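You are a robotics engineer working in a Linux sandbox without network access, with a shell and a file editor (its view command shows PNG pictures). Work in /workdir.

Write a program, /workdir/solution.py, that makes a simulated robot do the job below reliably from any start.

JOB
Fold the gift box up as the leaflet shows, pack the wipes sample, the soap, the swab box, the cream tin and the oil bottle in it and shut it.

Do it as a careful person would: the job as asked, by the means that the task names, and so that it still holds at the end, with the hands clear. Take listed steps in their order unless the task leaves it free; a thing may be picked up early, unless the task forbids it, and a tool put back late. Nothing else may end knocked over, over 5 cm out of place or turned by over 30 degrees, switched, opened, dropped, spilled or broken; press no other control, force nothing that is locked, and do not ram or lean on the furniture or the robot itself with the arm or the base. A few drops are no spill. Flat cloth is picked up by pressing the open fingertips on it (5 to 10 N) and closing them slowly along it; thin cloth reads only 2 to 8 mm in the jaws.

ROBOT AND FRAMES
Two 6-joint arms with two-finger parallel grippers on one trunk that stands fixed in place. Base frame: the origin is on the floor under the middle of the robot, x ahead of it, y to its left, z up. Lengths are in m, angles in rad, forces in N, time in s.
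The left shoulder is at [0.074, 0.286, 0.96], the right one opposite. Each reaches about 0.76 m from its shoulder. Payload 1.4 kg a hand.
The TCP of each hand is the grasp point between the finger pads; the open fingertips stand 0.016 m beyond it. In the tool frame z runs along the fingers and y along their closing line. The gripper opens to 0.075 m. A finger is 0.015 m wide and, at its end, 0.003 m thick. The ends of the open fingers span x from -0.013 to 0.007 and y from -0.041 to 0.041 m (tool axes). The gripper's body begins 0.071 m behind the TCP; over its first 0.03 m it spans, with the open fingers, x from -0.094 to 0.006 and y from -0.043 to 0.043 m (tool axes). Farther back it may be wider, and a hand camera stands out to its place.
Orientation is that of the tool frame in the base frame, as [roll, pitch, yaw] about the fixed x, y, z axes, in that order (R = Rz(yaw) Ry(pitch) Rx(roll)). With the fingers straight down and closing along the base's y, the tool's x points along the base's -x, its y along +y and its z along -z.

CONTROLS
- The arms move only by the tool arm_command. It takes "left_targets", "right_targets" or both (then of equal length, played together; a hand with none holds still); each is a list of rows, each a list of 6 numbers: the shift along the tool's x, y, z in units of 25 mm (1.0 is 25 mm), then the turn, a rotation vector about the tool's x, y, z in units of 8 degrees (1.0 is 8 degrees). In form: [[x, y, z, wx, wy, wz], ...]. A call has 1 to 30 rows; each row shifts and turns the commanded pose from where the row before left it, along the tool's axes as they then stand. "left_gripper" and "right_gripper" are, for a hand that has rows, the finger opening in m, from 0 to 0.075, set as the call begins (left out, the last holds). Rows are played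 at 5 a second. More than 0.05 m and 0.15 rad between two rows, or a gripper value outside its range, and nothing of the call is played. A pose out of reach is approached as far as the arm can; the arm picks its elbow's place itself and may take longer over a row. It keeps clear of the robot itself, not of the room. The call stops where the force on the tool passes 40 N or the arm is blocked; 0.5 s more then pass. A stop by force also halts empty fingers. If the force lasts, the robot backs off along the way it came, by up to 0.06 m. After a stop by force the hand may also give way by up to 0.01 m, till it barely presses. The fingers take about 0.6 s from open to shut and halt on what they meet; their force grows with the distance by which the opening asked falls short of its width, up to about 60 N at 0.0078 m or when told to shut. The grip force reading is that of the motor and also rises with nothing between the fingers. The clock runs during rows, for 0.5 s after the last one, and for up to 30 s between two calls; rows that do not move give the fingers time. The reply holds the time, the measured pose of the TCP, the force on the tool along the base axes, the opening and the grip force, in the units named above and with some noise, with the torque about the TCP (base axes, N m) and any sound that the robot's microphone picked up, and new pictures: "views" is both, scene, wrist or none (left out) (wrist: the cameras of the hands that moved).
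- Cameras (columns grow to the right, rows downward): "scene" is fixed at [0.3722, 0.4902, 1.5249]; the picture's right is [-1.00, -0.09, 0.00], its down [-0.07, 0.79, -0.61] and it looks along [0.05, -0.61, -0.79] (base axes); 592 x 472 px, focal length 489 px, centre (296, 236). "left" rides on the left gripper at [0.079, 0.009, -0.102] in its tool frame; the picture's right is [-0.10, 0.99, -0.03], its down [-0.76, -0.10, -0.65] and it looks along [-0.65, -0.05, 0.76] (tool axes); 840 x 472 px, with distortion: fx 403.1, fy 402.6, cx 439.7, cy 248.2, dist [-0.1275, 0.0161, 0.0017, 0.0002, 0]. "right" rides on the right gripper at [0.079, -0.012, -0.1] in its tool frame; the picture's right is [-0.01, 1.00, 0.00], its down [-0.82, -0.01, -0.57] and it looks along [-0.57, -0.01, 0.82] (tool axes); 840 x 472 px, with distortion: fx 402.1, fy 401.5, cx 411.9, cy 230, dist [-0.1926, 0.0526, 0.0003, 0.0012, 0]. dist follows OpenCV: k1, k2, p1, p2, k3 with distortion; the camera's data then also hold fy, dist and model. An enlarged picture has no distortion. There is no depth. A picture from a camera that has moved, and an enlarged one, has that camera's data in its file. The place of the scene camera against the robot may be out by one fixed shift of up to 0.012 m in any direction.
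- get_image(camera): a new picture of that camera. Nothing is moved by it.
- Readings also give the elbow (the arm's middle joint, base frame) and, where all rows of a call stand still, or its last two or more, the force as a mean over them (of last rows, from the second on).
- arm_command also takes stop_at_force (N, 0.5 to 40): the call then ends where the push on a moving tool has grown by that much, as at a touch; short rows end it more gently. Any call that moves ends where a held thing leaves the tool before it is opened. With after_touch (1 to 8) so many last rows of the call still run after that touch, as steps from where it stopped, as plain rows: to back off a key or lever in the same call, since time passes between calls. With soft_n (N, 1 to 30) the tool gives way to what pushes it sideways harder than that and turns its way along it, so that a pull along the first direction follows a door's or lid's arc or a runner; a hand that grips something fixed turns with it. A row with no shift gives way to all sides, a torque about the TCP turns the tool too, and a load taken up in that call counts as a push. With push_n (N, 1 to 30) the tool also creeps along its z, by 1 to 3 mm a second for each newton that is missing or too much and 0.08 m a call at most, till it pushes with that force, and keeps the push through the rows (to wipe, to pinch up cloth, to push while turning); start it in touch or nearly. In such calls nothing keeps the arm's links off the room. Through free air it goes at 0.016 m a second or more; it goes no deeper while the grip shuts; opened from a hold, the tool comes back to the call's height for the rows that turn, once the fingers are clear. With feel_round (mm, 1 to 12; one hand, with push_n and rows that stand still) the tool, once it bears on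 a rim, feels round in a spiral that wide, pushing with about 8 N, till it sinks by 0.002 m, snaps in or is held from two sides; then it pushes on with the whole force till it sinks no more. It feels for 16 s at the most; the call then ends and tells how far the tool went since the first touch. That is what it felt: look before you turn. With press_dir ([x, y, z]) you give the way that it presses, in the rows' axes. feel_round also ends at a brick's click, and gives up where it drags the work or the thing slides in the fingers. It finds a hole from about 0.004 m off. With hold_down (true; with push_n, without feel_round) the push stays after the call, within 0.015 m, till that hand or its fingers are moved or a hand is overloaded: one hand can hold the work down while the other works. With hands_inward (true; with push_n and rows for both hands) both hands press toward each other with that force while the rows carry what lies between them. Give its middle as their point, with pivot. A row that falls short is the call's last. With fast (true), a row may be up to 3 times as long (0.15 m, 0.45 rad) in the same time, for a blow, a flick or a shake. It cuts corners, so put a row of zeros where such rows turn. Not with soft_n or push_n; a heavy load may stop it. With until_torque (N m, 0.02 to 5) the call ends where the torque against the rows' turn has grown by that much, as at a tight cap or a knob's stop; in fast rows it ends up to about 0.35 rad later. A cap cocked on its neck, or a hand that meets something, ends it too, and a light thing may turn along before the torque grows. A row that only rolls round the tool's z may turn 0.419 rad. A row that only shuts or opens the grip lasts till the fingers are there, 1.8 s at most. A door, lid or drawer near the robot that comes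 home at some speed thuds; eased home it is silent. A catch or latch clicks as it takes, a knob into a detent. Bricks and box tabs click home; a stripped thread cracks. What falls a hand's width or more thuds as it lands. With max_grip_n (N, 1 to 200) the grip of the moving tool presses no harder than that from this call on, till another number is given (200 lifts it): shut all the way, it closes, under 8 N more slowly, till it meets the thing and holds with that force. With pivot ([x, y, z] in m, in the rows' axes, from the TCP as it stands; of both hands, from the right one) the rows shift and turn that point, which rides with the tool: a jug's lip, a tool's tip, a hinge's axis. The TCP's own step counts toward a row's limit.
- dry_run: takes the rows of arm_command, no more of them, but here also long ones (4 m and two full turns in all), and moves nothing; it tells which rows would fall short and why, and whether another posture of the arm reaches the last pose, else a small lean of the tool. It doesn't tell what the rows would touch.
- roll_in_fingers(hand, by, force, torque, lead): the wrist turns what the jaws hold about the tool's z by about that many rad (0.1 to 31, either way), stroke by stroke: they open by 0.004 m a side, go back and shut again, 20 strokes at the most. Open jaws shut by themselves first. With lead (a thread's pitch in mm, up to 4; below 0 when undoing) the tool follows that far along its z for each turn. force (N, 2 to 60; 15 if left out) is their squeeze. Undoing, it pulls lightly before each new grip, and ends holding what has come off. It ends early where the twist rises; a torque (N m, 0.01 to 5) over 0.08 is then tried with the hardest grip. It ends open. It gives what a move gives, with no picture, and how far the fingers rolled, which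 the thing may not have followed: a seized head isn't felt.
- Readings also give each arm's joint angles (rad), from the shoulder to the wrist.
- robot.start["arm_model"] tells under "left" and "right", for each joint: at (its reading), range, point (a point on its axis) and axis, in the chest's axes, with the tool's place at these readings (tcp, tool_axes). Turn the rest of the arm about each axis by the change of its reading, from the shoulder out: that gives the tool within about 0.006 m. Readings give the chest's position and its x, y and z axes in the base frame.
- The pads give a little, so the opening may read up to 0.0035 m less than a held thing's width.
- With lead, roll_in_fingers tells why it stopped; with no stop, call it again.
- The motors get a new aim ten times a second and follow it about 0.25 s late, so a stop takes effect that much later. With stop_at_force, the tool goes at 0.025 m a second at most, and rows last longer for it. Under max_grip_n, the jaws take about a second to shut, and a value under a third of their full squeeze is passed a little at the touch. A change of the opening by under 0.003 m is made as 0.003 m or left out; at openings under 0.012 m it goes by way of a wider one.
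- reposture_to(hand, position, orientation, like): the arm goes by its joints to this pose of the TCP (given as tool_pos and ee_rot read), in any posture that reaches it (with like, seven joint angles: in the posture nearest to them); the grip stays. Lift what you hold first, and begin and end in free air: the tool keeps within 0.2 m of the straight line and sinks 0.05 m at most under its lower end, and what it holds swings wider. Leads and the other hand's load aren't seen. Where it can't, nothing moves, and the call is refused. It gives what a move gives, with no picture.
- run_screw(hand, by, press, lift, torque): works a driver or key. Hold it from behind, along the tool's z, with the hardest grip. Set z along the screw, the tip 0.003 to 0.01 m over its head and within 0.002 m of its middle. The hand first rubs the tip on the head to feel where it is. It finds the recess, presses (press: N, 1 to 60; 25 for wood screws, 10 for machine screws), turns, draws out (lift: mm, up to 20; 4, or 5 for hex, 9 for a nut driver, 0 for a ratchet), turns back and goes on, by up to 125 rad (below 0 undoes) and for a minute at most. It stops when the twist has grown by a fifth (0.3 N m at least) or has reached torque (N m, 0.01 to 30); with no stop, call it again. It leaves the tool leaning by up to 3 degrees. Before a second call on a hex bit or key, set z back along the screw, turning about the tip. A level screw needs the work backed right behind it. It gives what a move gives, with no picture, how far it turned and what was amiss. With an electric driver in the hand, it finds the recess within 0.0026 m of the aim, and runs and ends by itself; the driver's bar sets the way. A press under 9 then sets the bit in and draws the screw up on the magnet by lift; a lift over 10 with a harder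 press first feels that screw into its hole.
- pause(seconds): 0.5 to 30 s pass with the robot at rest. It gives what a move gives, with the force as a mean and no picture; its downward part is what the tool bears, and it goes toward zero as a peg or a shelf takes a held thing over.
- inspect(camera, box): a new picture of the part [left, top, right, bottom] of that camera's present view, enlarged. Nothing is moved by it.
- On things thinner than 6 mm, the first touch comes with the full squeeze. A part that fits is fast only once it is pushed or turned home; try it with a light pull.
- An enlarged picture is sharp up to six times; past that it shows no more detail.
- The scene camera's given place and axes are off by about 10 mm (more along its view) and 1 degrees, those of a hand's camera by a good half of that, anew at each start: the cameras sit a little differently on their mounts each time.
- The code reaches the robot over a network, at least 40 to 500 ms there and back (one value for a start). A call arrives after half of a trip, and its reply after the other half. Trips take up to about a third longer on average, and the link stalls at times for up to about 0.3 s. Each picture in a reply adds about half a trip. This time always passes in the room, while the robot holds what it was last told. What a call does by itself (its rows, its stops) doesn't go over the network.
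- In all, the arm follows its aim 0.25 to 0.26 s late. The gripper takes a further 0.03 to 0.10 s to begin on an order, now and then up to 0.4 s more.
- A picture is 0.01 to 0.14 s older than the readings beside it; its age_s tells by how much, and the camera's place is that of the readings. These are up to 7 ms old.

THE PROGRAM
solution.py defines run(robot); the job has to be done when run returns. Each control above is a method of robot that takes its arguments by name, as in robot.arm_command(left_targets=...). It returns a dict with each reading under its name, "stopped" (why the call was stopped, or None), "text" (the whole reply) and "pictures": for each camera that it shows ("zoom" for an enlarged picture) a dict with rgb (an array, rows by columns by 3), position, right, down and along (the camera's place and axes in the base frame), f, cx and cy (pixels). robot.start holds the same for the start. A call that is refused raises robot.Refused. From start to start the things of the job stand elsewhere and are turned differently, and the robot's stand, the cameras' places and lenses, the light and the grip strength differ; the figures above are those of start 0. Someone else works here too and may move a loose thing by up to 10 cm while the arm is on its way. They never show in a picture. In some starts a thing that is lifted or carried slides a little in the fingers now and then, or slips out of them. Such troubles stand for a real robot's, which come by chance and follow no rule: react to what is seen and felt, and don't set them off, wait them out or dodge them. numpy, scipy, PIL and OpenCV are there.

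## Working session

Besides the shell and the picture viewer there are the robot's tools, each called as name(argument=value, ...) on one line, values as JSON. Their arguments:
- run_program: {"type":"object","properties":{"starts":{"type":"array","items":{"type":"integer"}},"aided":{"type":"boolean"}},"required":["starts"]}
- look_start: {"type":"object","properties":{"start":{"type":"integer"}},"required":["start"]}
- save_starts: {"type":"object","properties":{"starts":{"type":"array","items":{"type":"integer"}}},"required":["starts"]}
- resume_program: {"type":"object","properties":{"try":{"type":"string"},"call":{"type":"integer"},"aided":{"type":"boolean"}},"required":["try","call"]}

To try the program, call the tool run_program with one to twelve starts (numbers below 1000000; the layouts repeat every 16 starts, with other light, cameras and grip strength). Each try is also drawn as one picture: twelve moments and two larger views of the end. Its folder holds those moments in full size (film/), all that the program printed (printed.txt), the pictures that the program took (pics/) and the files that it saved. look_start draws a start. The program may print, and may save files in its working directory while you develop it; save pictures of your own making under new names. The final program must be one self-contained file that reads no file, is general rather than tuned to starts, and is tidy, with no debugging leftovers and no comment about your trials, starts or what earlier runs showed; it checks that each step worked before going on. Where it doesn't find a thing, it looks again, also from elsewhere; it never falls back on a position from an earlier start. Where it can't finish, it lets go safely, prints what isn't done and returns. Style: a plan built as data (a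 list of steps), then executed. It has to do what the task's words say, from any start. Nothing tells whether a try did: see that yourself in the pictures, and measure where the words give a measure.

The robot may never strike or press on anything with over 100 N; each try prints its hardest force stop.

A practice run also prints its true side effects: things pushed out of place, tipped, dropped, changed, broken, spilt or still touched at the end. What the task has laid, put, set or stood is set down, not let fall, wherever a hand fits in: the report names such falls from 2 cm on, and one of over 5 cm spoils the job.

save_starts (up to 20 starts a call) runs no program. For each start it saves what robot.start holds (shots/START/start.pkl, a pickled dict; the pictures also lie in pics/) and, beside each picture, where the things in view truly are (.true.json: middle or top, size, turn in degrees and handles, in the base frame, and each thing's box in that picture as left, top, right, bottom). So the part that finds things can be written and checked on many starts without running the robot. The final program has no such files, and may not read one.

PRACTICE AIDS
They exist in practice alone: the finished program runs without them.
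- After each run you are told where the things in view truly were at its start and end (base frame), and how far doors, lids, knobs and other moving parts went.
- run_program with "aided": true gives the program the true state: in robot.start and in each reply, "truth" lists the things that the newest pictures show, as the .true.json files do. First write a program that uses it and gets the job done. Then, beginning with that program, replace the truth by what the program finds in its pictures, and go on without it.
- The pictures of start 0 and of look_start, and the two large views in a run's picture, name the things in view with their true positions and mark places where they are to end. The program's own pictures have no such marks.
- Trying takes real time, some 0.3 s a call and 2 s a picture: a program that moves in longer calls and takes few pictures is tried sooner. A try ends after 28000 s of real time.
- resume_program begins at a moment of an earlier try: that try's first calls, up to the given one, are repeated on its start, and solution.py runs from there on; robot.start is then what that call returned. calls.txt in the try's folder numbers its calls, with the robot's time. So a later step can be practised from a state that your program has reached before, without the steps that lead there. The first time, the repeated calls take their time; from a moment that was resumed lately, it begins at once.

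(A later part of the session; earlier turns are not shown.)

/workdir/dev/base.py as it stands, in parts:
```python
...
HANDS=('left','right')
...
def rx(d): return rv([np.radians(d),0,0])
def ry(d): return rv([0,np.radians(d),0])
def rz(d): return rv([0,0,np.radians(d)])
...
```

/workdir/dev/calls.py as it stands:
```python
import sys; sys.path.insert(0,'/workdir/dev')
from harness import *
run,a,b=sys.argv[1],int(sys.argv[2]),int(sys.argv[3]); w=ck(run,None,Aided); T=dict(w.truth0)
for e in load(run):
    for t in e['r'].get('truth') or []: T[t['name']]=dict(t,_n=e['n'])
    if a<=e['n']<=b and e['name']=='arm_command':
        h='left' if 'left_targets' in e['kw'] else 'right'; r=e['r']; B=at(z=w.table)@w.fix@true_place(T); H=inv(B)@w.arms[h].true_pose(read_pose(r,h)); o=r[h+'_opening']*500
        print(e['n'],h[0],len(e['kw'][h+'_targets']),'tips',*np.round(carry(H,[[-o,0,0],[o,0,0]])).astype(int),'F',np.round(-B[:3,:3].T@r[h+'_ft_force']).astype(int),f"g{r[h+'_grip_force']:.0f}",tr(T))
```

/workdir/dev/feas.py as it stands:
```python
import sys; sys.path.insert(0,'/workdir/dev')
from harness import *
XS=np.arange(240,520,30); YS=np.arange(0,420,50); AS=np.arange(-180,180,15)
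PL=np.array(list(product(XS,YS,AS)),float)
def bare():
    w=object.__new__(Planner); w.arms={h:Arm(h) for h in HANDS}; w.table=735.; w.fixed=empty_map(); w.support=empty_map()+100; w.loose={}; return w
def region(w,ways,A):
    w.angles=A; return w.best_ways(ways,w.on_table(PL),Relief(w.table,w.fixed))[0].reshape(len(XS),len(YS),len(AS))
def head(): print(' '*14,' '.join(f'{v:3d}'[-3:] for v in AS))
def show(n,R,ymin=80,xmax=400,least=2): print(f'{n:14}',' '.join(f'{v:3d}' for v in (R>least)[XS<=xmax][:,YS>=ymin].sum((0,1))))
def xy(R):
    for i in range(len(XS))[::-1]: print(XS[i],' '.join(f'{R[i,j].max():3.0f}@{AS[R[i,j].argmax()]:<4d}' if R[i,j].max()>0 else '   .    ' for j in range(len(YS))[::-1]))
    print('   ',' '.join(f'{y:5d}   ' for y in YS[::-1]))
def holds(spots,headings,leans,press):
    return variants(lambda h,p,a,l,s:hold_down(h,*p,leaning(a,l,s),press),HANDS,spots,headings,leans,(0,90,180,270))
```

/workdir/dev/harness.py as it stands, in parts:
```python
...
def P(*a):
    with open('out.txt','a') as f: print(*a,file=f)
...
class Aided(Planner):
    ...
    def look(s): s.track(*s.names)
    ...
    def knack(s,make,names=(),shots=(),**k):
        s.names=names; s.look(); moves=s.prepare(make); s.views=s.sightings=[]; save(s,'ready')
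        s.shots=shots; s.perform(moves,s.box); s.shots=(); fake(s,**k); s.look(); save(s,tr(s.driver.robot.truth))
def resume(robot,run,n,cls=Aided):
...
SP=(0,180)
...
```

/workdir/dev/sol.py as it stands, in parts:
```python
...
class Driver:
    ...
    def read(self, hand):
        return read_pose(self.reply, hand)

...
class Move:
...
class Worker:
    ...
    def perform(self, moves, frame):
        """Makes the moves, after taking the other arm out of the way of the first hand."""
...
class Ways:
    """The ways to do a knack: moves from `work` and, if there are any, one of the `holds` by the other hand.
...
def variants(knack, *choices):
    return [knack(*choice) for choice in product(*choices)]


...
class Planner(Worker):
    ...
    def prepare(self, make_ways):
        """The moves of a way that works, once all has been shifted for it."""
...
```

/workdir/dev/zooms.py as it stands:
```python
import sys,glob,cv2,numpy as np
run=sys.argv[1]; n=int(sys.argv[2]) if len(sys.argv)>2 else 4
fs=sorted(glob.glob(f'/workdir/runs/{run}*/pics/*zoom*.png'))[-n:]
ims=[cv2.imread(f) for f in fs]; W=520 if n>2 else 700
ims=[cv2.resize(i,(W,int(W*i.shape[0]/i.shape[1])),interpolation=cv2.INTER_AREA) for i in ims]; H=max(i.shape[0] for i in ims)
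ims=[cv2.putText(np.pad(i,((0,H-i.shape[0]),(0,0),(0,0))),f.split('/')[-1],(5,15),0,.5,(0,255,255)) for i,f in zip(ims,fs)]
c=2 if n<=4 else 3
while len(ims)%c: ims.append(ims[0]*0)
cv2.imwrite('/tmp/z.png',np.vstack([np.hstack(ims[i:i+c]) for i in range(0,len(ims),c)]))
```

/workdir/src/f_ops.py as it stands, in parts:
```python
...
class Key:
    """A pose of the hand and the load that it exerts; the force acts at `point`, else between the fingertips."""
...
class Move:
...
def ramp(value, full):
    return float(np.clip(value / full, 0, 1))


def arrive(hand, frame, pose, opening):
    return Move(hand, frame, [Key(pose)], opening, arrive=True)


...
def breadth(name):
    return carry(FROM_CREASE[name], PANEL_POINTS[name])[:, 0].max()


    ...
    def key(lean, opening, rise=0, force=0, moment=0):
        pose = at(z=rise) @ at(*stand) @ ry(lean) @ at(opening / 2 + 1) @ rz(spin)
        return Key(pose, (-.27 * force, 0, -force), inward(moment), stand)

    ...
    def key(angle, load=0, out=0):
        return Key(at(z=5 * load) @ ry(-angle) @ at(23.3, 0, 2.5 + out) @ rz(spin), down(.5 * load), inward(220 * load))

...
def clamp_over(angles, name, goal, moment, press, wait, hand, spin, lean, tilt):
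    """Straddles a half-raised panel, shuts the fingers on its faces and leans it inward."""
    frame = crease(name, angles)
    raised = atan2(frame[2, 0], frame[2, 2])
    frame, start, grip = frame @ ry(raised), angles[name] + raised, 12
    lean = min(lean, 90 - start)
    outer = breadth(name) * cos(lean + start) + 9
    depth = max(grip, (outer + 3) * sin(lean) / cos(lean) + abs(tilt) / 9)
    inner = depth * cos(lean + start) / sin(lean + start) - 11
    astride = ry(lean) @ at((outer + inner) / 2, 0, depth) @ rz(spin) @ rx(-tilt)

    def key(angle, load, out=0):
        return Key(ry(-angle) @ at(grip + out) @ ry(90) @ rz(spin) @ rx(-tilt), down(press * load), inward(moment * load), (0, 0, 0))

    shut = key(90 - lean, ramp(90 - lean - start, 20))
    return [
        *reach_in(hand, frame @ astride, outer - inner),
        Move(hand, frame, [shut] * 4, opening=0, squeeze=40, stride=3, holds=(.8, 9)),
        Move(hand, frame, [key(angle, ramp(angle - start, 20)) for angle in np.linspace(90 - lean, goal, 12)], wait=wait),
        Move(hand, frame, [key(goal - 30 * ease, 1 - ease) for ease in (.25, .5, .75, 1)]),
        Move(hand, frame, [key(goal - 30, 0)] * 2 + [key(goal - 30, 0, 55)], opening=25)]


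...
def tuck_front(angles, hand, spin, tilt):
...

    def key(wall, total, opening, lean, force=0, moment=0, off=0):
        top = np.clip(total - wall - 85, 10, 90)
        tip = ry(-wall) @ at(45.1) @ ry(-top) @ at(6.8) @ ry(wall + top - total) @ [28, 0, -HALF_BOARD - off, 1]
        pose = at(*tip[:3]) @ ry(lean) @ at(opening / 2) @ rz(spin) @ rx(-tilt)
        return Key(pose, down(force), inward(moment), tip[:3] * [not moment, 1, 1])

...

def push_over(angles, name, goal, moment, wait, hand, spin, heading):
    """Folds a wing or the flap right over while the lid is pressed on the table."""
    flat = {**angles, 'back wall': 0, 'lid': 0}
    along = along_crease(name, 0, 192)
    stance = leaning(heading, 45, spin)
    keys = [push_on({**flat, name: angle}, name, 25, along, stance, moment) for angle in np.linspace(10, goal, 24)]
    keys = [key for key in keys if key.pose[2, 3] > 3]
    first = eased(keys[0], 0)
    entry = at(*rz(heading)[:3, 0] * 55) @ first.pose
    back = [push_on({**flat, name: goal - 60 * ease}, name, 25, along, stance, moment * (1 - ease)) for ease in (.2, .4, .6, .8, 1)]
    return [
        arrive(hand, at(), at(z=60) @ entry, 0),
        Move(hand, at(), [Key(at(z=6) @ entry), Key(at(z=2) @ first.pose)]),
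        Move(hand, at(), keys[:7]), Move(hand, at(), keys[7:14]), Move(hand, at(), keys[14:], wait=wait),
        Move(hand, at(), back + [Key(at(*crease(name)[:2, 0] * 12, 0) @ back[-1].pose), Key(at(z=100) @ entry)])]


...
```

```bash
cd /workdir && cat > solution.py <<'E'
import sys; sys.path.insert(0,'/workdir/dev')
from feas import *
def run(robot):
    w=resume(robot,'046_start11',213)
    F=('front wall','wall top','inner wall'); w.names=F; w.look()
    m=w.prepare(lambda A:Ways(variants(partial(clamp_over,A,'inner wall',132,320,6.5,12),HANDS,SP,[35],(0,-15,15)),moved='front wall',rests=F[:1]))
    k=m[1].keys[-1]; P(k.pose)
    w.perform(m[:2]+[Move(m[0].hand,at(),[k]*2,opening=o) for o in (22,19,16,12.5)]+[Move(m[0].hand,at(),[k]*3,opening=0,squeeze=g) for g in (10,20,40)],w.box)
E
```

```text
(no output)
```

resume_program(try="046_start11", call=213, aided=true)

```text
start 11: the program ran to its end; ended at 598 s after 10 calls; force stops 0; side effects: gift inner is still touched; picture: runs/047_start11/film.png
truly, at the start (base frame, m): gift box middle [0.465, 0.118, 0.733], turned 4.0 degrees; wipes sample middle [0.37, -0.156, 0.742], turned -147.0 degrees; gift box inside top [0.465, 0.12, 0.734], turned 4.0 degrees; soap middle [0.539, -0.197, 0.741], turned 61.0 degrees; swab box middle [0.269, -0.135, 0.74], turned -178.0 degrees; cream tin middle [0.5, -0.087, 0.74], turned 157.0 degrees; oil bottle middle [0.271, 0.061, 0.74], turned -46.0 degrees; gift box left side middle [0.322, 0.107, 0.733], turned to -0.0 degrees (shut 90.0, open 0.0); gift box left front ear middle [0.329, 0.018, 0.733], turned to -0.0 degrees (shut 90.0, open 0.0); gift box left back ear middle [0.315, 0.193, 0.733], turned to 0.0 degrees (shut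 90.0, open 0.0); gift box front wall middle [0.472, 0.031, 0.733], turned to -0.1 degrees (shut 90.0, open 0.0); gift box back wall middle [0.459, 0.204, 0.733], turned to -0.0 degrees (shut 90.0, open 0.0); gift box wall top middle [0.474, 0.006, 0.733], turned to 0.0 degrees (shut 90.0, open 0.0); gift box left lid wing middle [0.319, 0.278, 0.733], turned to 0.0 degrees (shut 90.0, open 0.0); gift box inner wall middle [0.476, -0.02, 0.733], turned to 0.0 degrees (shut 90.0, open 0.0); gift box lid middle [0.452, 0.286, 0.733], turned to 0.1 degrees (shut 90.0, open 0.0)
truly, at the end (base frame, m): gift box middle [0.384, 0.18, 0.733], turned -9.0 degrees; wipes sample middle [0.37, -0.156, 0.742], turned -147.0 degrees; gift box inside top [0.384, 0.181, 0.735], turned -9.0 degrees; soap middle [0.539, -0.197, 0.741], turned 61.0 degrees; swab box middle [0.269, -0.135, 0.74], turned -178.0 degrees; cream tin middle [0.5, -0.087, 0.74], turned 157.0 degrees; gift box inner wall middle [0.362, 0.048, 0.759], turned to 8.4 degrees (shut 90.0, open 0.0); gift box wall top middle [0.366, 0.07, 0.746], turned to 6.8 degrees (shut 90.0, open 0.0); gift box front wall middle [0.37, 0.095, 0.739], turned to 15.5 degrees (shut 90.0, open 0.0); gift box left front ear middle [0.272, 0.123, 0.76], turned to 63.1 degrees (shut 90.0, open 0.0); gift box right front ear middle [0.469, 0.097, 0.76], turned to 75.4 degrees (shut 90.0, open 0.0); gift box left side middle [0.26, 0.2, 0.755], turned to 79.0 degrees (shut 90.0, open 0.0); gift box right side middle [0.507, 0.159, 0.756], turned to 80.7 degrees (shut 90.0, open 0.0); gift box left back ear middle [0.294, 0.254, 0.76], turned to 93.1 degrees (shut 90.0, open 0.0); gift box right back ear middle [0.492, 0.222, 0.76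], turned to 93.3 degrees (shut 90.0, open 0.0); gift box back wall middle [0.398, 0.265, 0.733], turned to -0.5 degrees (shut 90.0, open 0.0)
truly, parts that move: gift box left side turns from 90 (shut) to 0 (open) degrees: -0 at the start, -0 to 85.6 on the way, 79 at the end; gift box left front ear turns from 90 (shut) to 0 (open) degrees: -0 at the start, -0 to 83 on the way, 63.1 at the end; gift box left back ear turns from 90 (shut) to 0 (open) degrees: 0 at the start, 0 to 93.3 on the way, 93.1 at the end; gift box front wall turns from 90 (shut) to 0 (open) degrees: -0.1 at the start, -0.1 to 47.8 on the way, 15.5 at the end; gift box back wall turns from 90 (shut) to 0 (open) degrees: -0 at the start, -0.5 to -0 on the way, -0.5 at the end; gift box wall top turns from 90 (shut) to 0 (open) degrees: 0 at the start, 0 to 6.8 on the way, 6.8 at the end; gift box left lid wing turns from 90 (shut) to 0 (open) degrees: 0 at the start, 0 to 0.5 on the way, 0.5 at the end; gift box inner wall turns from 90 (shut) to 0 (open) degrees: 0 at the start, 0 to 8.4 on the way, 8.4 at the end
```

```bash
cd /workdir && cp runs/046_start11/ck213.pkl runs/047_start11/; head -4 runs/047*/out.txt; python dev/calls.py 047 214 240 | sed 's/ls=.*//'
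```

```text
[[   0.    -1.    -0.3    0. ]
 [   0.8    0.1   -0.6 -144.6]
 [   0.6   -0.2    0.8   29.3]
 [   0.     0.     0.     1. ]]
215 l 16 tips [ -14 -183   65] [ -14 -163   79] F [ 1 -2  0] g0 box [384 180 733] -9 fw=20 
216 l 7 tips [  -2 -157   23] [  -2 -136   38] F [0 1 0] g0 box [384 180 733] -9 fw=20 
217 l 2 tips [  -2 -155   23] [  -2 -136   36] F [-1  1  0] g0 box [384 180 733] -9 fw=20 
218 l 2 tips [  -3 -153   23] [  -3 -137   34] F [0 0 0] g0 box [384 180 733] -9 fw=20 
219 l 2 tips [  -2 -151   25] [  -2 -138   34] F [ 0  0 -1] g0 box [384 180 733] -9 fw=20 
220 l 2 tips [  -2 -149   26] [  -2 -138   33] F [1 0 0] g0 box [384 179 733] -10 fw=19 
221 l 3 tips [  -3 -144   32] [  -2 -139   35] F [-1  1 -2] g11 box [384 179 733] -9 fw=16 wt=6 iw=7 
222 l 3 tips [  -2 -145   32] [  -2 -140   35] F [-1  1 -2] g22 box [384 180 733] -9 fw=16 wt=6 iw=7 
223 l 3 tips [  -2 -145   33] [  -2 -141   36] F [-1  2 -5] g32 box [384 180 733] -9 fw=16 wt=7 iw=8 
```

```bash
cd /workdir
python - <<'E'
s=open('/workdir/src/f_ops.py').read()
s=s.replace("    frame, start, grip = frame @ ry(raised), angles[name] + raised, 12\n","    frame, start = frame @ ry(raised), angles[name] + raised\n")
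s=s.replace("    depth = max(grip, (outer + 3) * sin(lean) / cos(lean) + abs(tilt) / 9)\n","    depth = max(10, ((outer + 3) * sin(lean) + 1.5 - frame[2, 3]) / cos(lean) + abs(tilt) / 9)\n    grip = breadth(name) * (1 - sin(lean + start)) + depth\n")
s=s.replace("[shut] * 4, opening=0, squeeze=40, stride=3,","[shut] * 4, opening=0, squeeze=55, stride=4,")
open('/workdir/src/f_ops.py','w').write(s)
E
dev/build; cat > solution.py <<'E'
import sys; sys.path.insert(0,'/workdir/dev')
from feas import *
def run(robot):
    w=resume(robot,'046_start11',213)
    F=('front wall','wall top','inner wall')
    w.knack(lambda A:Ways(variants(partial(clamp_over,A,'inner wall',132,320,6.5,12),HANDS,SP,[35],(0,-15,15)),moved='front wall',rests=F[:1]),names=F,shots=(3,),iw=65)
    H=holds([(0,24)],(50,90,130),[38],16)
    w.knack(lambda A:Ways(variants(partial(raise_front,A),HANDS,SP,(-15,0,15)),H,moved='front wall'),names=F,fw=52)
    w.knack(lambda A:Ways(variants(partial(tuck_front,A),HANDS,SP,(-15,0,15)),H,moved='front wall'),names=F,shots=(6,9))
E
timeout 300 python dev/mock.py 11 | cut -c1-60
```

```text
ok 26 calls 90 s
ck 213 ready t 583.2
ck 220 box [384 180 733] -9 fw=20 ls=79 lfe=63 lbe=93 rs=81 
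ck 220 ready t 30.000000000000004
ck 229 box [384 180 733] -9 fw=20 ls=79 lfe=63 lbe=93 rs=81 
ck 229 ready t 63.800000000000004
ck 241 box [384 180 733] -9 fw=20 ls=79 lfe=63 lbe=93 rs=81 
```

resume_program(try="046_start11", call=213, aided=true)

```text
start 11: the program ran to its end; ended at 672 s after 37 calls; force stops 0; side effects: none; picture: runs/048_start11/film.png
truly, at the start (base frame, m): gift box middle [0.465, 0.118, 0.733], turned 4.0 degrees; wipes sample middle [0.37, -0.156, 0.742], turned -147.0 degrees; gift box inside top [0.465, 0.12, 0.734], turned 4.0 degrees; soap middle [0.539, -0.197, 0.741], turned 61.0 degrees; swab box middle [0.269, -0.135, 0.74], turned -178.0 degrees; cream tin middle [0.5, -0.087, 0.74], turned 157.0 degrees; oil bottle middle [0.271, 0.061, 0.74], turned -46.0 degrees; gift box left side middle [0.322, 0.107, 0.733], turned to -0.0 degrees (shut 90.0, open 0.0); gift box left front ear middle [0.329, 0.018, 0.733], turned to -0.0 degrees (shut 90.0, open 0.0); gift box left back ear middle [0.315, 0.193, 0.733], turned to 0.0 degrees (shut 90.0, open 0.0); gift box front wall middle [0.472, 0.031, 0.733], turned to -0.1 degrees (shut 90.0, open 0.0); gift box back wall middle [0.459, 0.204, 0.733], turned to -0.0 degrees (shut 90.0, open 0.0); gift box wall top middle [0.474, 0.006, 0.733], turned to 0.0 degrees (shut 90.0, open 0.0); gift box left lid wing middle [0.319, 0.278, 0.733], turned to 0.0 degrees (shut 90.0, open 0.0); gift box inner wall middle [0.476, -0.02, 0.733], turned to 0.0 degrees (shut 90.0, open 0.0); gift box lid middle [0.452, 0.286, 0.733], turned to 0.1 degrees (shut 90.0, open 0.0)
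truly, at the end (base frame, m): gift box middle [0.386, 0.178, 0.733], turned -10.0 degrees; wipes sample middle [0.37, -0.156, 0.742], turned -147.0 degrees; gift box inside top [0.386, 0.18, 0.734], turned -10.0 degrees; soap middle [0.539, -0.197, 0.741], turned 61.0 degrees; swab box middle [0.269, -0.135, 0.74], turned -178.0 degrees; cream tin middle [0.5, -0.087, 0.74], turned 157.0 degrees; oil bottle middle [0.444, -0.236, 0.74], turned 0.0 degrees; gift box inner wall middle [0.372, 0.096, 0.792], turned to 65.6 degrees (shut 90.0, open 0.0); gift box wall top middle [0.37, 0.086, 0.771], turned to 5.7 degrees (shut 90.0, open 0.0); gift box back wall middle [0.4, 0.264, 0.733], turned to -0.0 degrees (shut 90.0, open 0.0); gift box front wall middle [0.373, 0.101, 0.751], turned to 51.4 degrees (shut 90.0, open 0.0); gift box right back ear middle [0.494, 0.22, 0.759], turned to 93.2 degrees (shut 90.0, open 0.0); gift box left back ear middle [0.297, 0.254, 0.76], turned to 93.0 degrees (shut 90.0, open 0.0); gift box lid middle [0.414, 0.344, 0.733], turned to -0.0 degrees (shut 90.0, open 0.0); gift box left front ear middle [0.278, 0.13, 0.76], turned to 79.1 degrees (shut 90.0, open 0.0); gift box right front ear middle [0.471, 0.101, 0.76], turned to 87.1 degrees (shut 90.0, open 0.0)
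truly, parts that move: gift box left side turns from 90 (shut) to 0 (open) degrees: -0 at the start, -0 to 79.7 on the way, 79.6 at the end; gift box left front ear turns from 90 (shut) to 0 (open) degrees: -0 at the start, -0 to 105.8 on the way, 79.1 at the end; gift box left back ear turns from 90 (shut) to 0 (open) degrees: 0 at the start, 0 to 93.1 on the way, 93 at the end; gift box front wall turns from 90 (shut) to 0 (open) degrees: -0.1 at the start, -0.1 to 90.9 on the way, 51.4 at the end; gift box back wall turns from 90 (shut) to 0 (open) degrees: -0 at the start, -1.3 to -0 on the way, -0 at the end; gift box wall top turns from 90 (shut) to 0 (open) degrees: 0 at the start, 0 to 16.6 on the way, 5.7 at the end; gift box left lid wing turns from 90 (shut) to 0 (open) degrees: 0 at the start, 0 to 0.5 on the way, 0.5 at the end; gift box inner wall turns from 90 (shut) to 0 (open) degrees: 0 at the start, 0 to 113.4 on the way, 65.6 at the end
```

```bash
cd /workdir && dev/o; python dev/zooms.py 048 4
```

```text
== 048_start11
ck 214 ready t 583.2
216 1 l d[-2 -2 2] 1deg F [0 0 -1] o36.4 g0 fw=20 ls=79 lfe=63 lbe=93 rs=81 rfe=75 rbe=93 (384, 180, 733, -9, 0)
217 2 l d[-1 -5 -6] 1deg F [-1 1 -5] o2.2 g57 fw=14 wt=17 iw=31 (384, 178, 740, -9, 6)
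219 3 l d[-3 3 -5] 1deg F [0 0 -5] o2.0 g57 wt=13 iw=109 bw=-1 lfe=70 (384, 180, 738, -10, 5)
221 4 l d[0 0 2] 1deg F [-1 0 -1] o2.0 g57 fw=17 wt=8 iw=79 lfe=64 (386, 179, 734, -10, 1)
222 5 l d[-2 1 -4] 0deg F [2 0 -1] o25.2 g0 fw=19 wt=5 iw=64
ck 223 box [386 179 733] -10 fw=19 wt=5 iw=64 ls=80 lfe=64 lbe=93 rs=81 rfe=75 rbe=93 t 613.4
ck 224 ready t 613.4
227 1 r d[-1 0 1] 0deg F [0 0 0] o0.0 g44
229 3 l d[0 5 -1] 1deg F [-1 -1 -18] o0.0 g38 bw=0
231 4 r d[0 4 4] 1deg F [0 5 2] o0.0 g44 fw=86 iw=62 lfe=94 rs=77 rfe=89
232 5 r d[-1 2 -3] 1deg F [1 -1 0] o0.0 g44 fw=49 lfe=70 rfe=87
233 6 l d[-3 -3 -2] 1deg F [1 1 0] o0.0 g38
ck 234 box [386 179 733] -10 fw=49 wt=5 iw=62 ls=80 lfe=70 lbe=93 rs=77 rfe=87 rbe=93 t 646.9
ck 235 ready t 646.9
237 1 r d[-2 -1 0] 0deg F [0 0 0] o43.7 g0
239 3 l d[0 5 -1] 1deg F [0 0 -17] o0.0 g38
240 4 r d[0 6 11] 2deg F [2 4 -2] o43.9 g0 fw=85 lfe=93
241 5 r d[1 6 9] 2deg F [1 2 -7] o44.2 g3 fw=89 iw=70 lfe=101 rfe=89
242 6 r d[0 7 11] 2deg F [2 4 -15] o44.5 g5 fw=91 wt=8 iw=78 lfe=106 rfe=92
244 7 r d[0 4 12] 2deg F [1 5 -15] o36.4 g19 iw=90 lfe=103 rs=79
245 8 r d[1 3 20] 1deg F [2 5 -15] o24.8 g14 wt=6 iw=101 lfe=90 rs=80 rfe=90
246 9 r d[1 6 25] 2deg F [1 4 -12] o17.9 g57 iw=113 rs=82
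248 10 r d[-1 0 -3] 1deg F [-2 -3 -1] o36.2 g0 fw=51 iw=66 lfe=79
249 11 l d[-3 -2 -2] 0deg F [-1 -1 0] o0.0 g38 rfe=87
ck 250 box [386 178 733] -10 fw=51 wt=6 iw=66 ls=80 lfe=79 lbe=93 rs=81 rfe=87 rbe=93 t 672.2
```

```bash
cd /workdir && python dev/calls.py 048 240 246 | sed 's/box.*-10//; s/[lr]be=93//g'
```

```text
240 r 6 tips [  0 -68  48] [ -1 -40  81] F [ 2  4 -2] g0  fw=85 wt=5 iw=62 ls=80 lfe=93  rs=77 rfe=88 
241 r 14 tips [  1 -67  44] [  1 -28  63] F [ 1  2 -7] g3  fw=89 wt=6 iw=70 ls=80 lfe=101  rs=77 rfe=89 
242 r 17 tips [  0 -68  35] [  0 -27  53] F [  2   4 -15] g5  fw=91 wt=8 iw=78 ls=80 lfe=106  rs=77 rfe=92 
244 r 3 tips [  0 -66  35] [  0 -32  48] F [  1   6 -15] g19  fw=91 wt=6 iw=90 ls=80 lfe=103  rs=79 rfe=91 
245 r 3 tips [  1 -65  40] [  1 -41  45] F [  2   5 -16] g14  fw=90 wt=6 iw=101 ls=80 lfe=90  rs=80 rfe=90 
246 r 6 tips [  1 -64  43] [  1 -46  44] F [  0   4 -12] g57  fw=91 wt=6 iw=113 ls=80 lfe=90  rs=82 rfe=90 
```

View /tmp/z.png

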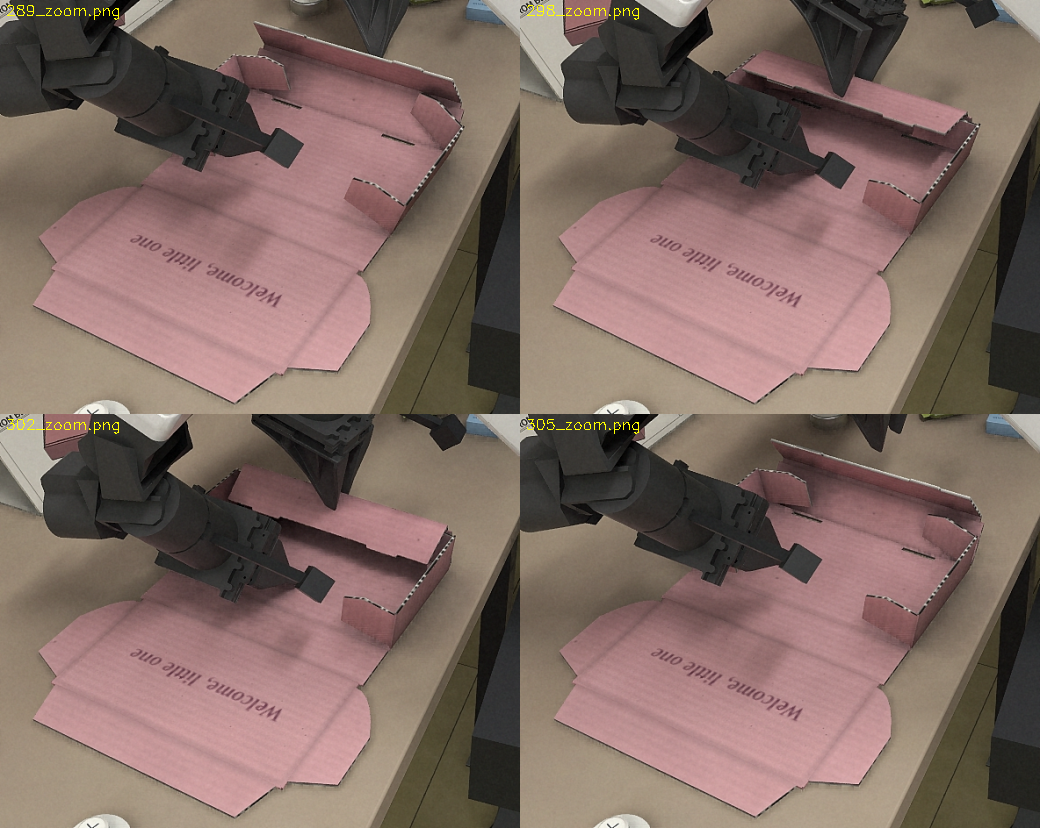

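```bash
cd /workdir
python - <<'E'
s=open('/workdir/src/f_ops.py').read()
a=s.index("    def key(wall, total, opening, lean, force=0"); b=s.index("def push_over(")
s=s[:a]+'''    def key(inside, height, opening, lean, push=0, press=0):
        tip = (-inside, 0, height)
        return Key(at(*tip) @ ry(lean) @ at(opening / 2) @ rz(spin) @ rx(-tilt), (-push, 0, -press), point=tip)

    raising = [key(22 - out, 64, 46, 46, 3 * ramp(35 - out, 35), 2 * ramp(35 - out, 35)) for out in (45, 35, 25, 15, 7, 0)]
    home = key(8, 15, 10, 0, 0, 6)
    return [
        arrive(hand, frame, key(-55, 90, 46, 46).pose, 46),
        Move(hand, frame, [key(-45, 64, 46, 46)]),
        Move(hand, frame, raising),
        Move(hand, frame, [key(28, 58, 46, 36, 2, 4), key(30, 50, 46, 26, 1, 7)], stride=6, swing=4),
        Move(hand, frame, [key(29, 42, 46, 21, 0, 11), key(27, 35, 46, 18, 0, 13), key(25, 29, 46, 17, 0, 15)], stride=4),
        Move(hand, frame, [key(24, 27, 29, 17, 2, 14)] * 3, opening=28, squeeze=40),
        Move(hand, frame, [key(16, 20, 19, 9, 3, 10)] * 3, opening=16, squeeze=40),
        Move(hand, frame, [home] * 5, opening=0),
        Move(hand, frame, [Key(home.pose)] * 3 + [Key(at(z=45) @ home.pose), Key(at(50, 0, 75) @ home.pose)], opening=36)]


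'''+s[b:]
open('/workdir/src/f_ops.py','w').write(s)
E
dev/build; cat > solution.py <<'E'
import sys; sys.path.insert(0,'/workdir/dev')
from feas import *
def run(robot):
    w=resume(robot,'048_start11',234)
    F=('front wall','wall top','inner wall')
    H=holds([(0,24)],(50,90,130),[38],16)
    w.knack(lambda A:Ways(variants(partial(tuck_front,A),HANDS,SP,(-15,0,15)),H,moved='front wall'),names=F,shots=(6,8,9))
E
timeout 300 python dev/mock.py 11 | cut -c1-60
```

```text
ok 12 calls 27 s
ck 234 ready t 646.9
ck 246 box [386 179 733] -10 fw=49 wt=5 iw=62 ls=80 lfe=70 l
```

resume_program(try="048_start11", call=234, aided=true)

```text
start 11: the program ran to its end; ended at 674 s after 17 calls; force stops 0; side effects: none; picture: runs/049_start11/film.png
truly, at the start (base frame, m): gift box middle [0.465, 0.118, 0.733], turned 4.0 degrees; wipes sample middle [0.37, -0.156, 0.742], turned -147.0 degrees; gift box inside top [0.465, 0.12, 0.734], turned 4.0 degrees; soap middle [0.539, -0.197, 0.741], turned 61.0 degrees; swab box middle [0.269, -0.135, 0.74], turned -178.0 degrees; cream tin middle [0.5, -0.087, 0.74], turned 157.0 degrees; oil bottle middle [0.271, 0.061, 0.74], turned -46.0 degrees; gift box left side middle [0.322, 0.107, 0.733], turned to -0.0 degrees (shut 90.0, open 0.0); gift box left front ear middle [0.329, 0.018, 0.733], turned to -0.0 degrees (shut 90.0, open 0.0); gift box left back ear middle [0.315, 0.193, 0.733], turned to 0.0 degrees (shut 90.0, open 0.0); gift box front wall middle [0.472, 0.031, 0.733], turned to -0.1 degrees (shut 90.0, open 0.0); gift box back wall middle [0.459, 0.204, 0.733], turned to -0.0 degrees (shut 90.0, open 0.0); gift box wall top middle [0.474, 0.006, 0.733], turned to 0.0 degrees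 (shut 90.0, open 0.0); gift box left lid wing middle [0.319, 0.278, 0.733], turned to 0.0 degrees (shut 90.0, open 0.0); gift box inner wall middle [0.476, -0.02, 0.733], turned to 0.0 degrees (shut 90.0, open 0.0); gift box lid middle [0.452, 0.286, 0.733], turned to 0.1 degrees (shut 90.0, open 0.0)
truly, at the end (base frame, m): gift box middle [0.386, 0.179, 0.733], turned -10.0 degrees; wipes sample middle [0.37, -0.156, 0.742], turned -147.0 degrees; gift box inside top [0.386, 0.18, 0.734], turned -10.0 degrees; soap middle [0.539, -0.197, 0.741], turned 61.0 degrees; swab box middle [0.269, -0.135, 0.74], turned -178.0 degrees; cream tin middle [0.5, -0.087, 0.74], turned 157.0 degrees; oil bottle middle [0.444, -0.236, 0.74], turned 0.0 degrees; gift box inner wall middle [0.373, 0.101, 0.79], turned to 69.3 degrees (shut 90.0, open 0.0); gift box wall top middle [0.37, 0.087, 0.772], turned to 14.8 degrees (shut 90.0, open 0.0); gift box back wall middle [0.4, 0.264, 0.733], turned to 0.0 degrees (shut 90.0, open 0.0); gift box front wall middle [0.373, 0.102, 0.751], turned to 51.9 degrees (shut 90.0, open 0.0); gift box left back ear middle [0.297, 0.254, 0.759], turned to 93.0 degrees (shut 90.0, open 0.0); gift box right back ear middle [0.494, 0.22, 0.759], turned to 93.2 degrees (shut 90.0, open 0.0); gift box lid middle [0.414, 0.345, 0.733], turned to -0.0 degrees (shut 90.0, open 0.0); gift box left front ear middle [0.278, 0.13, 0.76], turned to 79.4 degrees (shut 90.0, open 0.0); gift box right front ear middle [0.471, 0.101, 0.76], turned to 87.1 degrees (shut 90.0, open 0.0)
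truly, parts that move: gift box left side turns from 90 (shut) to 0 (open) degrees: -0 at the start, -0 to 79.8 on the way, 79.8 at the end; gift box left front ear turns from 90 (shut) to 0 (open) degrees: -0 at the start, -0 to 113.3 on the way, 79.4 at the end; gift box left back ear turns from 90 (shut) to 0 (open) degrees: 0 at the start, 0 to 93.1 on the way, 93 at the end; gift box front wall turns from 90 (shut) to 0 (open) degrees: -0.1 at the start, -0.1 to 91.4 on the way, 51.9 at the end; gift box back wall turns from 90 (shut) to 0 (open) degrees: -0 at the start, -1.3 to -0 on the way, 0 at the end; gift box wall top turns from 90 (shut) to 0 (open) degrees: 0 at the start, 0 to 34.5 on the way, 14.8 at the end; gift box left lid wing turns from 90 (shut) to 0 (open) degrees: 0 at the start, 0 to 0.5 on the way, 0.5 at the end; gift box inner wall turns from 90 (shut) to 0 (open) degrees: 0 at the start, 0 to 122.2 on the way, 69.3 at the end
```

```bash
cd /workdir && dev/o;  python dev/calls.py 049 240 248 | sed 's/box.*-10//; s/[lr]be=93//g' | cut -c1-45; python dev/zooms.py 049 4
```

```text
== 049_start11
ck 235 ready t 646.9
237 1 r d[-3 -2 0] 1deg F [1 1 0] o45.7 g0 fw=49 wt=5 iw=62 ls=80 lfe=70 lbe=93 rs=77 rfe=87 rbe=93 (386, 179, 733, -10, 0)
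239 3 l d[-1 4 -1] 1deg F [0 0 -17] o0.0 g38
240 4 r d[-1 2 2] 0deg F [2 4 -3] o45.7 g0 fw=80 wt=7 iw=72 lfe=92
241 5 r d[-1 6 7] 2deg F [1 3 -6] o45.9 g1 fw=91 lfe=109 rfe=92
242 6 r d[-2 10 14] 3deg F [-1 3 -19] o46.1 g2 wt=13 iw=82 lfe=113 rs=79 rfe=94
244 7 r d[-1 2 8] 1deg F [2 7 -21] o30.4 g28 fw=90 wt=11 iw=107 lfe=90 rs=81 rfe=90
245 8 r d[-1 5 12] 1deg F [1 6 -15] o23.1 g30 wt=18 iw=116 rs=84
247 9 r d[0 4 14] 2deg F [0 2 -10] o15.0 g34 wt=34 iw=122 rs=86
249 10 r d[-2 2 -2] 0deg F [-1 -3 -1] o35.9 g0 fw=52 wt=15 iw=69 lfe=80 rs=81
250 11 l d[-3 -2 -3] 1deg F [0 0 -1] o0.0 g38 rfe=87
ck 251 box [386 179 733] -10 fw=52 wt=15 iw=69 ls=80 lfe=79 lbe=93 rs=81 rfe=87 rbe=93 t 673.6
240 r 7 tips [ -2 -72  34] [ -1 -40  68] F [ 
241 r 10 tips [ -1 -69  37] [ -1 -29  59] F [
242 r 21 tips [ -2 -73  30] [ -2 -30  45] F [
244 r 4 tips [ -1 -66  28] [ -1 -37  37] F [ 
245 r 5 tips [ -1 -64  30] [ -1 -42  34] F [ 
247 r 6 tips [ -1 -64  31] [ -1 -49  31] F [ 
```

```bash
cd /workdir && wc -l src/*.py dev/*.py && cat solution.py
```

```text
    96 src/a_geom.py
   160 src/b_arm.py
   129 src/c_box.py
   156 src/d_view.py
   133 src/e_room.py
   290 src/f_ops.py
   208 src/g_job.py
   196 src/h_plan.py
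    19 dev/a14.py
    21 dev/a14b.py
    19 dev/a14c.py
    23 dev/a14d.py
   110 dev/base.py
    29 dev/box.py
     8 dev/calls.py
    15 dev/feas.py
    37 dev/fit.py
   104 dev/harness.py
    46 dev/mock.py
   130 dev/ops.py
    17 dev/showmap.py
  1382 dev/sol.py
    19 dev/top.py
    69 dev/work.py
     9 dev/zooms.py
  3425 total
import sys; sys.path.insert(0,'/workdir/dev')
from feas import *
def run(robot):
    w=resume(robot,'048_start11',234)
    F=('front wall','wall top','inner wall')
    H=holds([(0,24)],(50,90,130),[38],16)
    w.knack(lambda A:Ways(variants(partial(tuck_front,A),HANDS,SP,(-15,0,15)),H,moved='front wall'),names=F,shots=(6,8,9))
```

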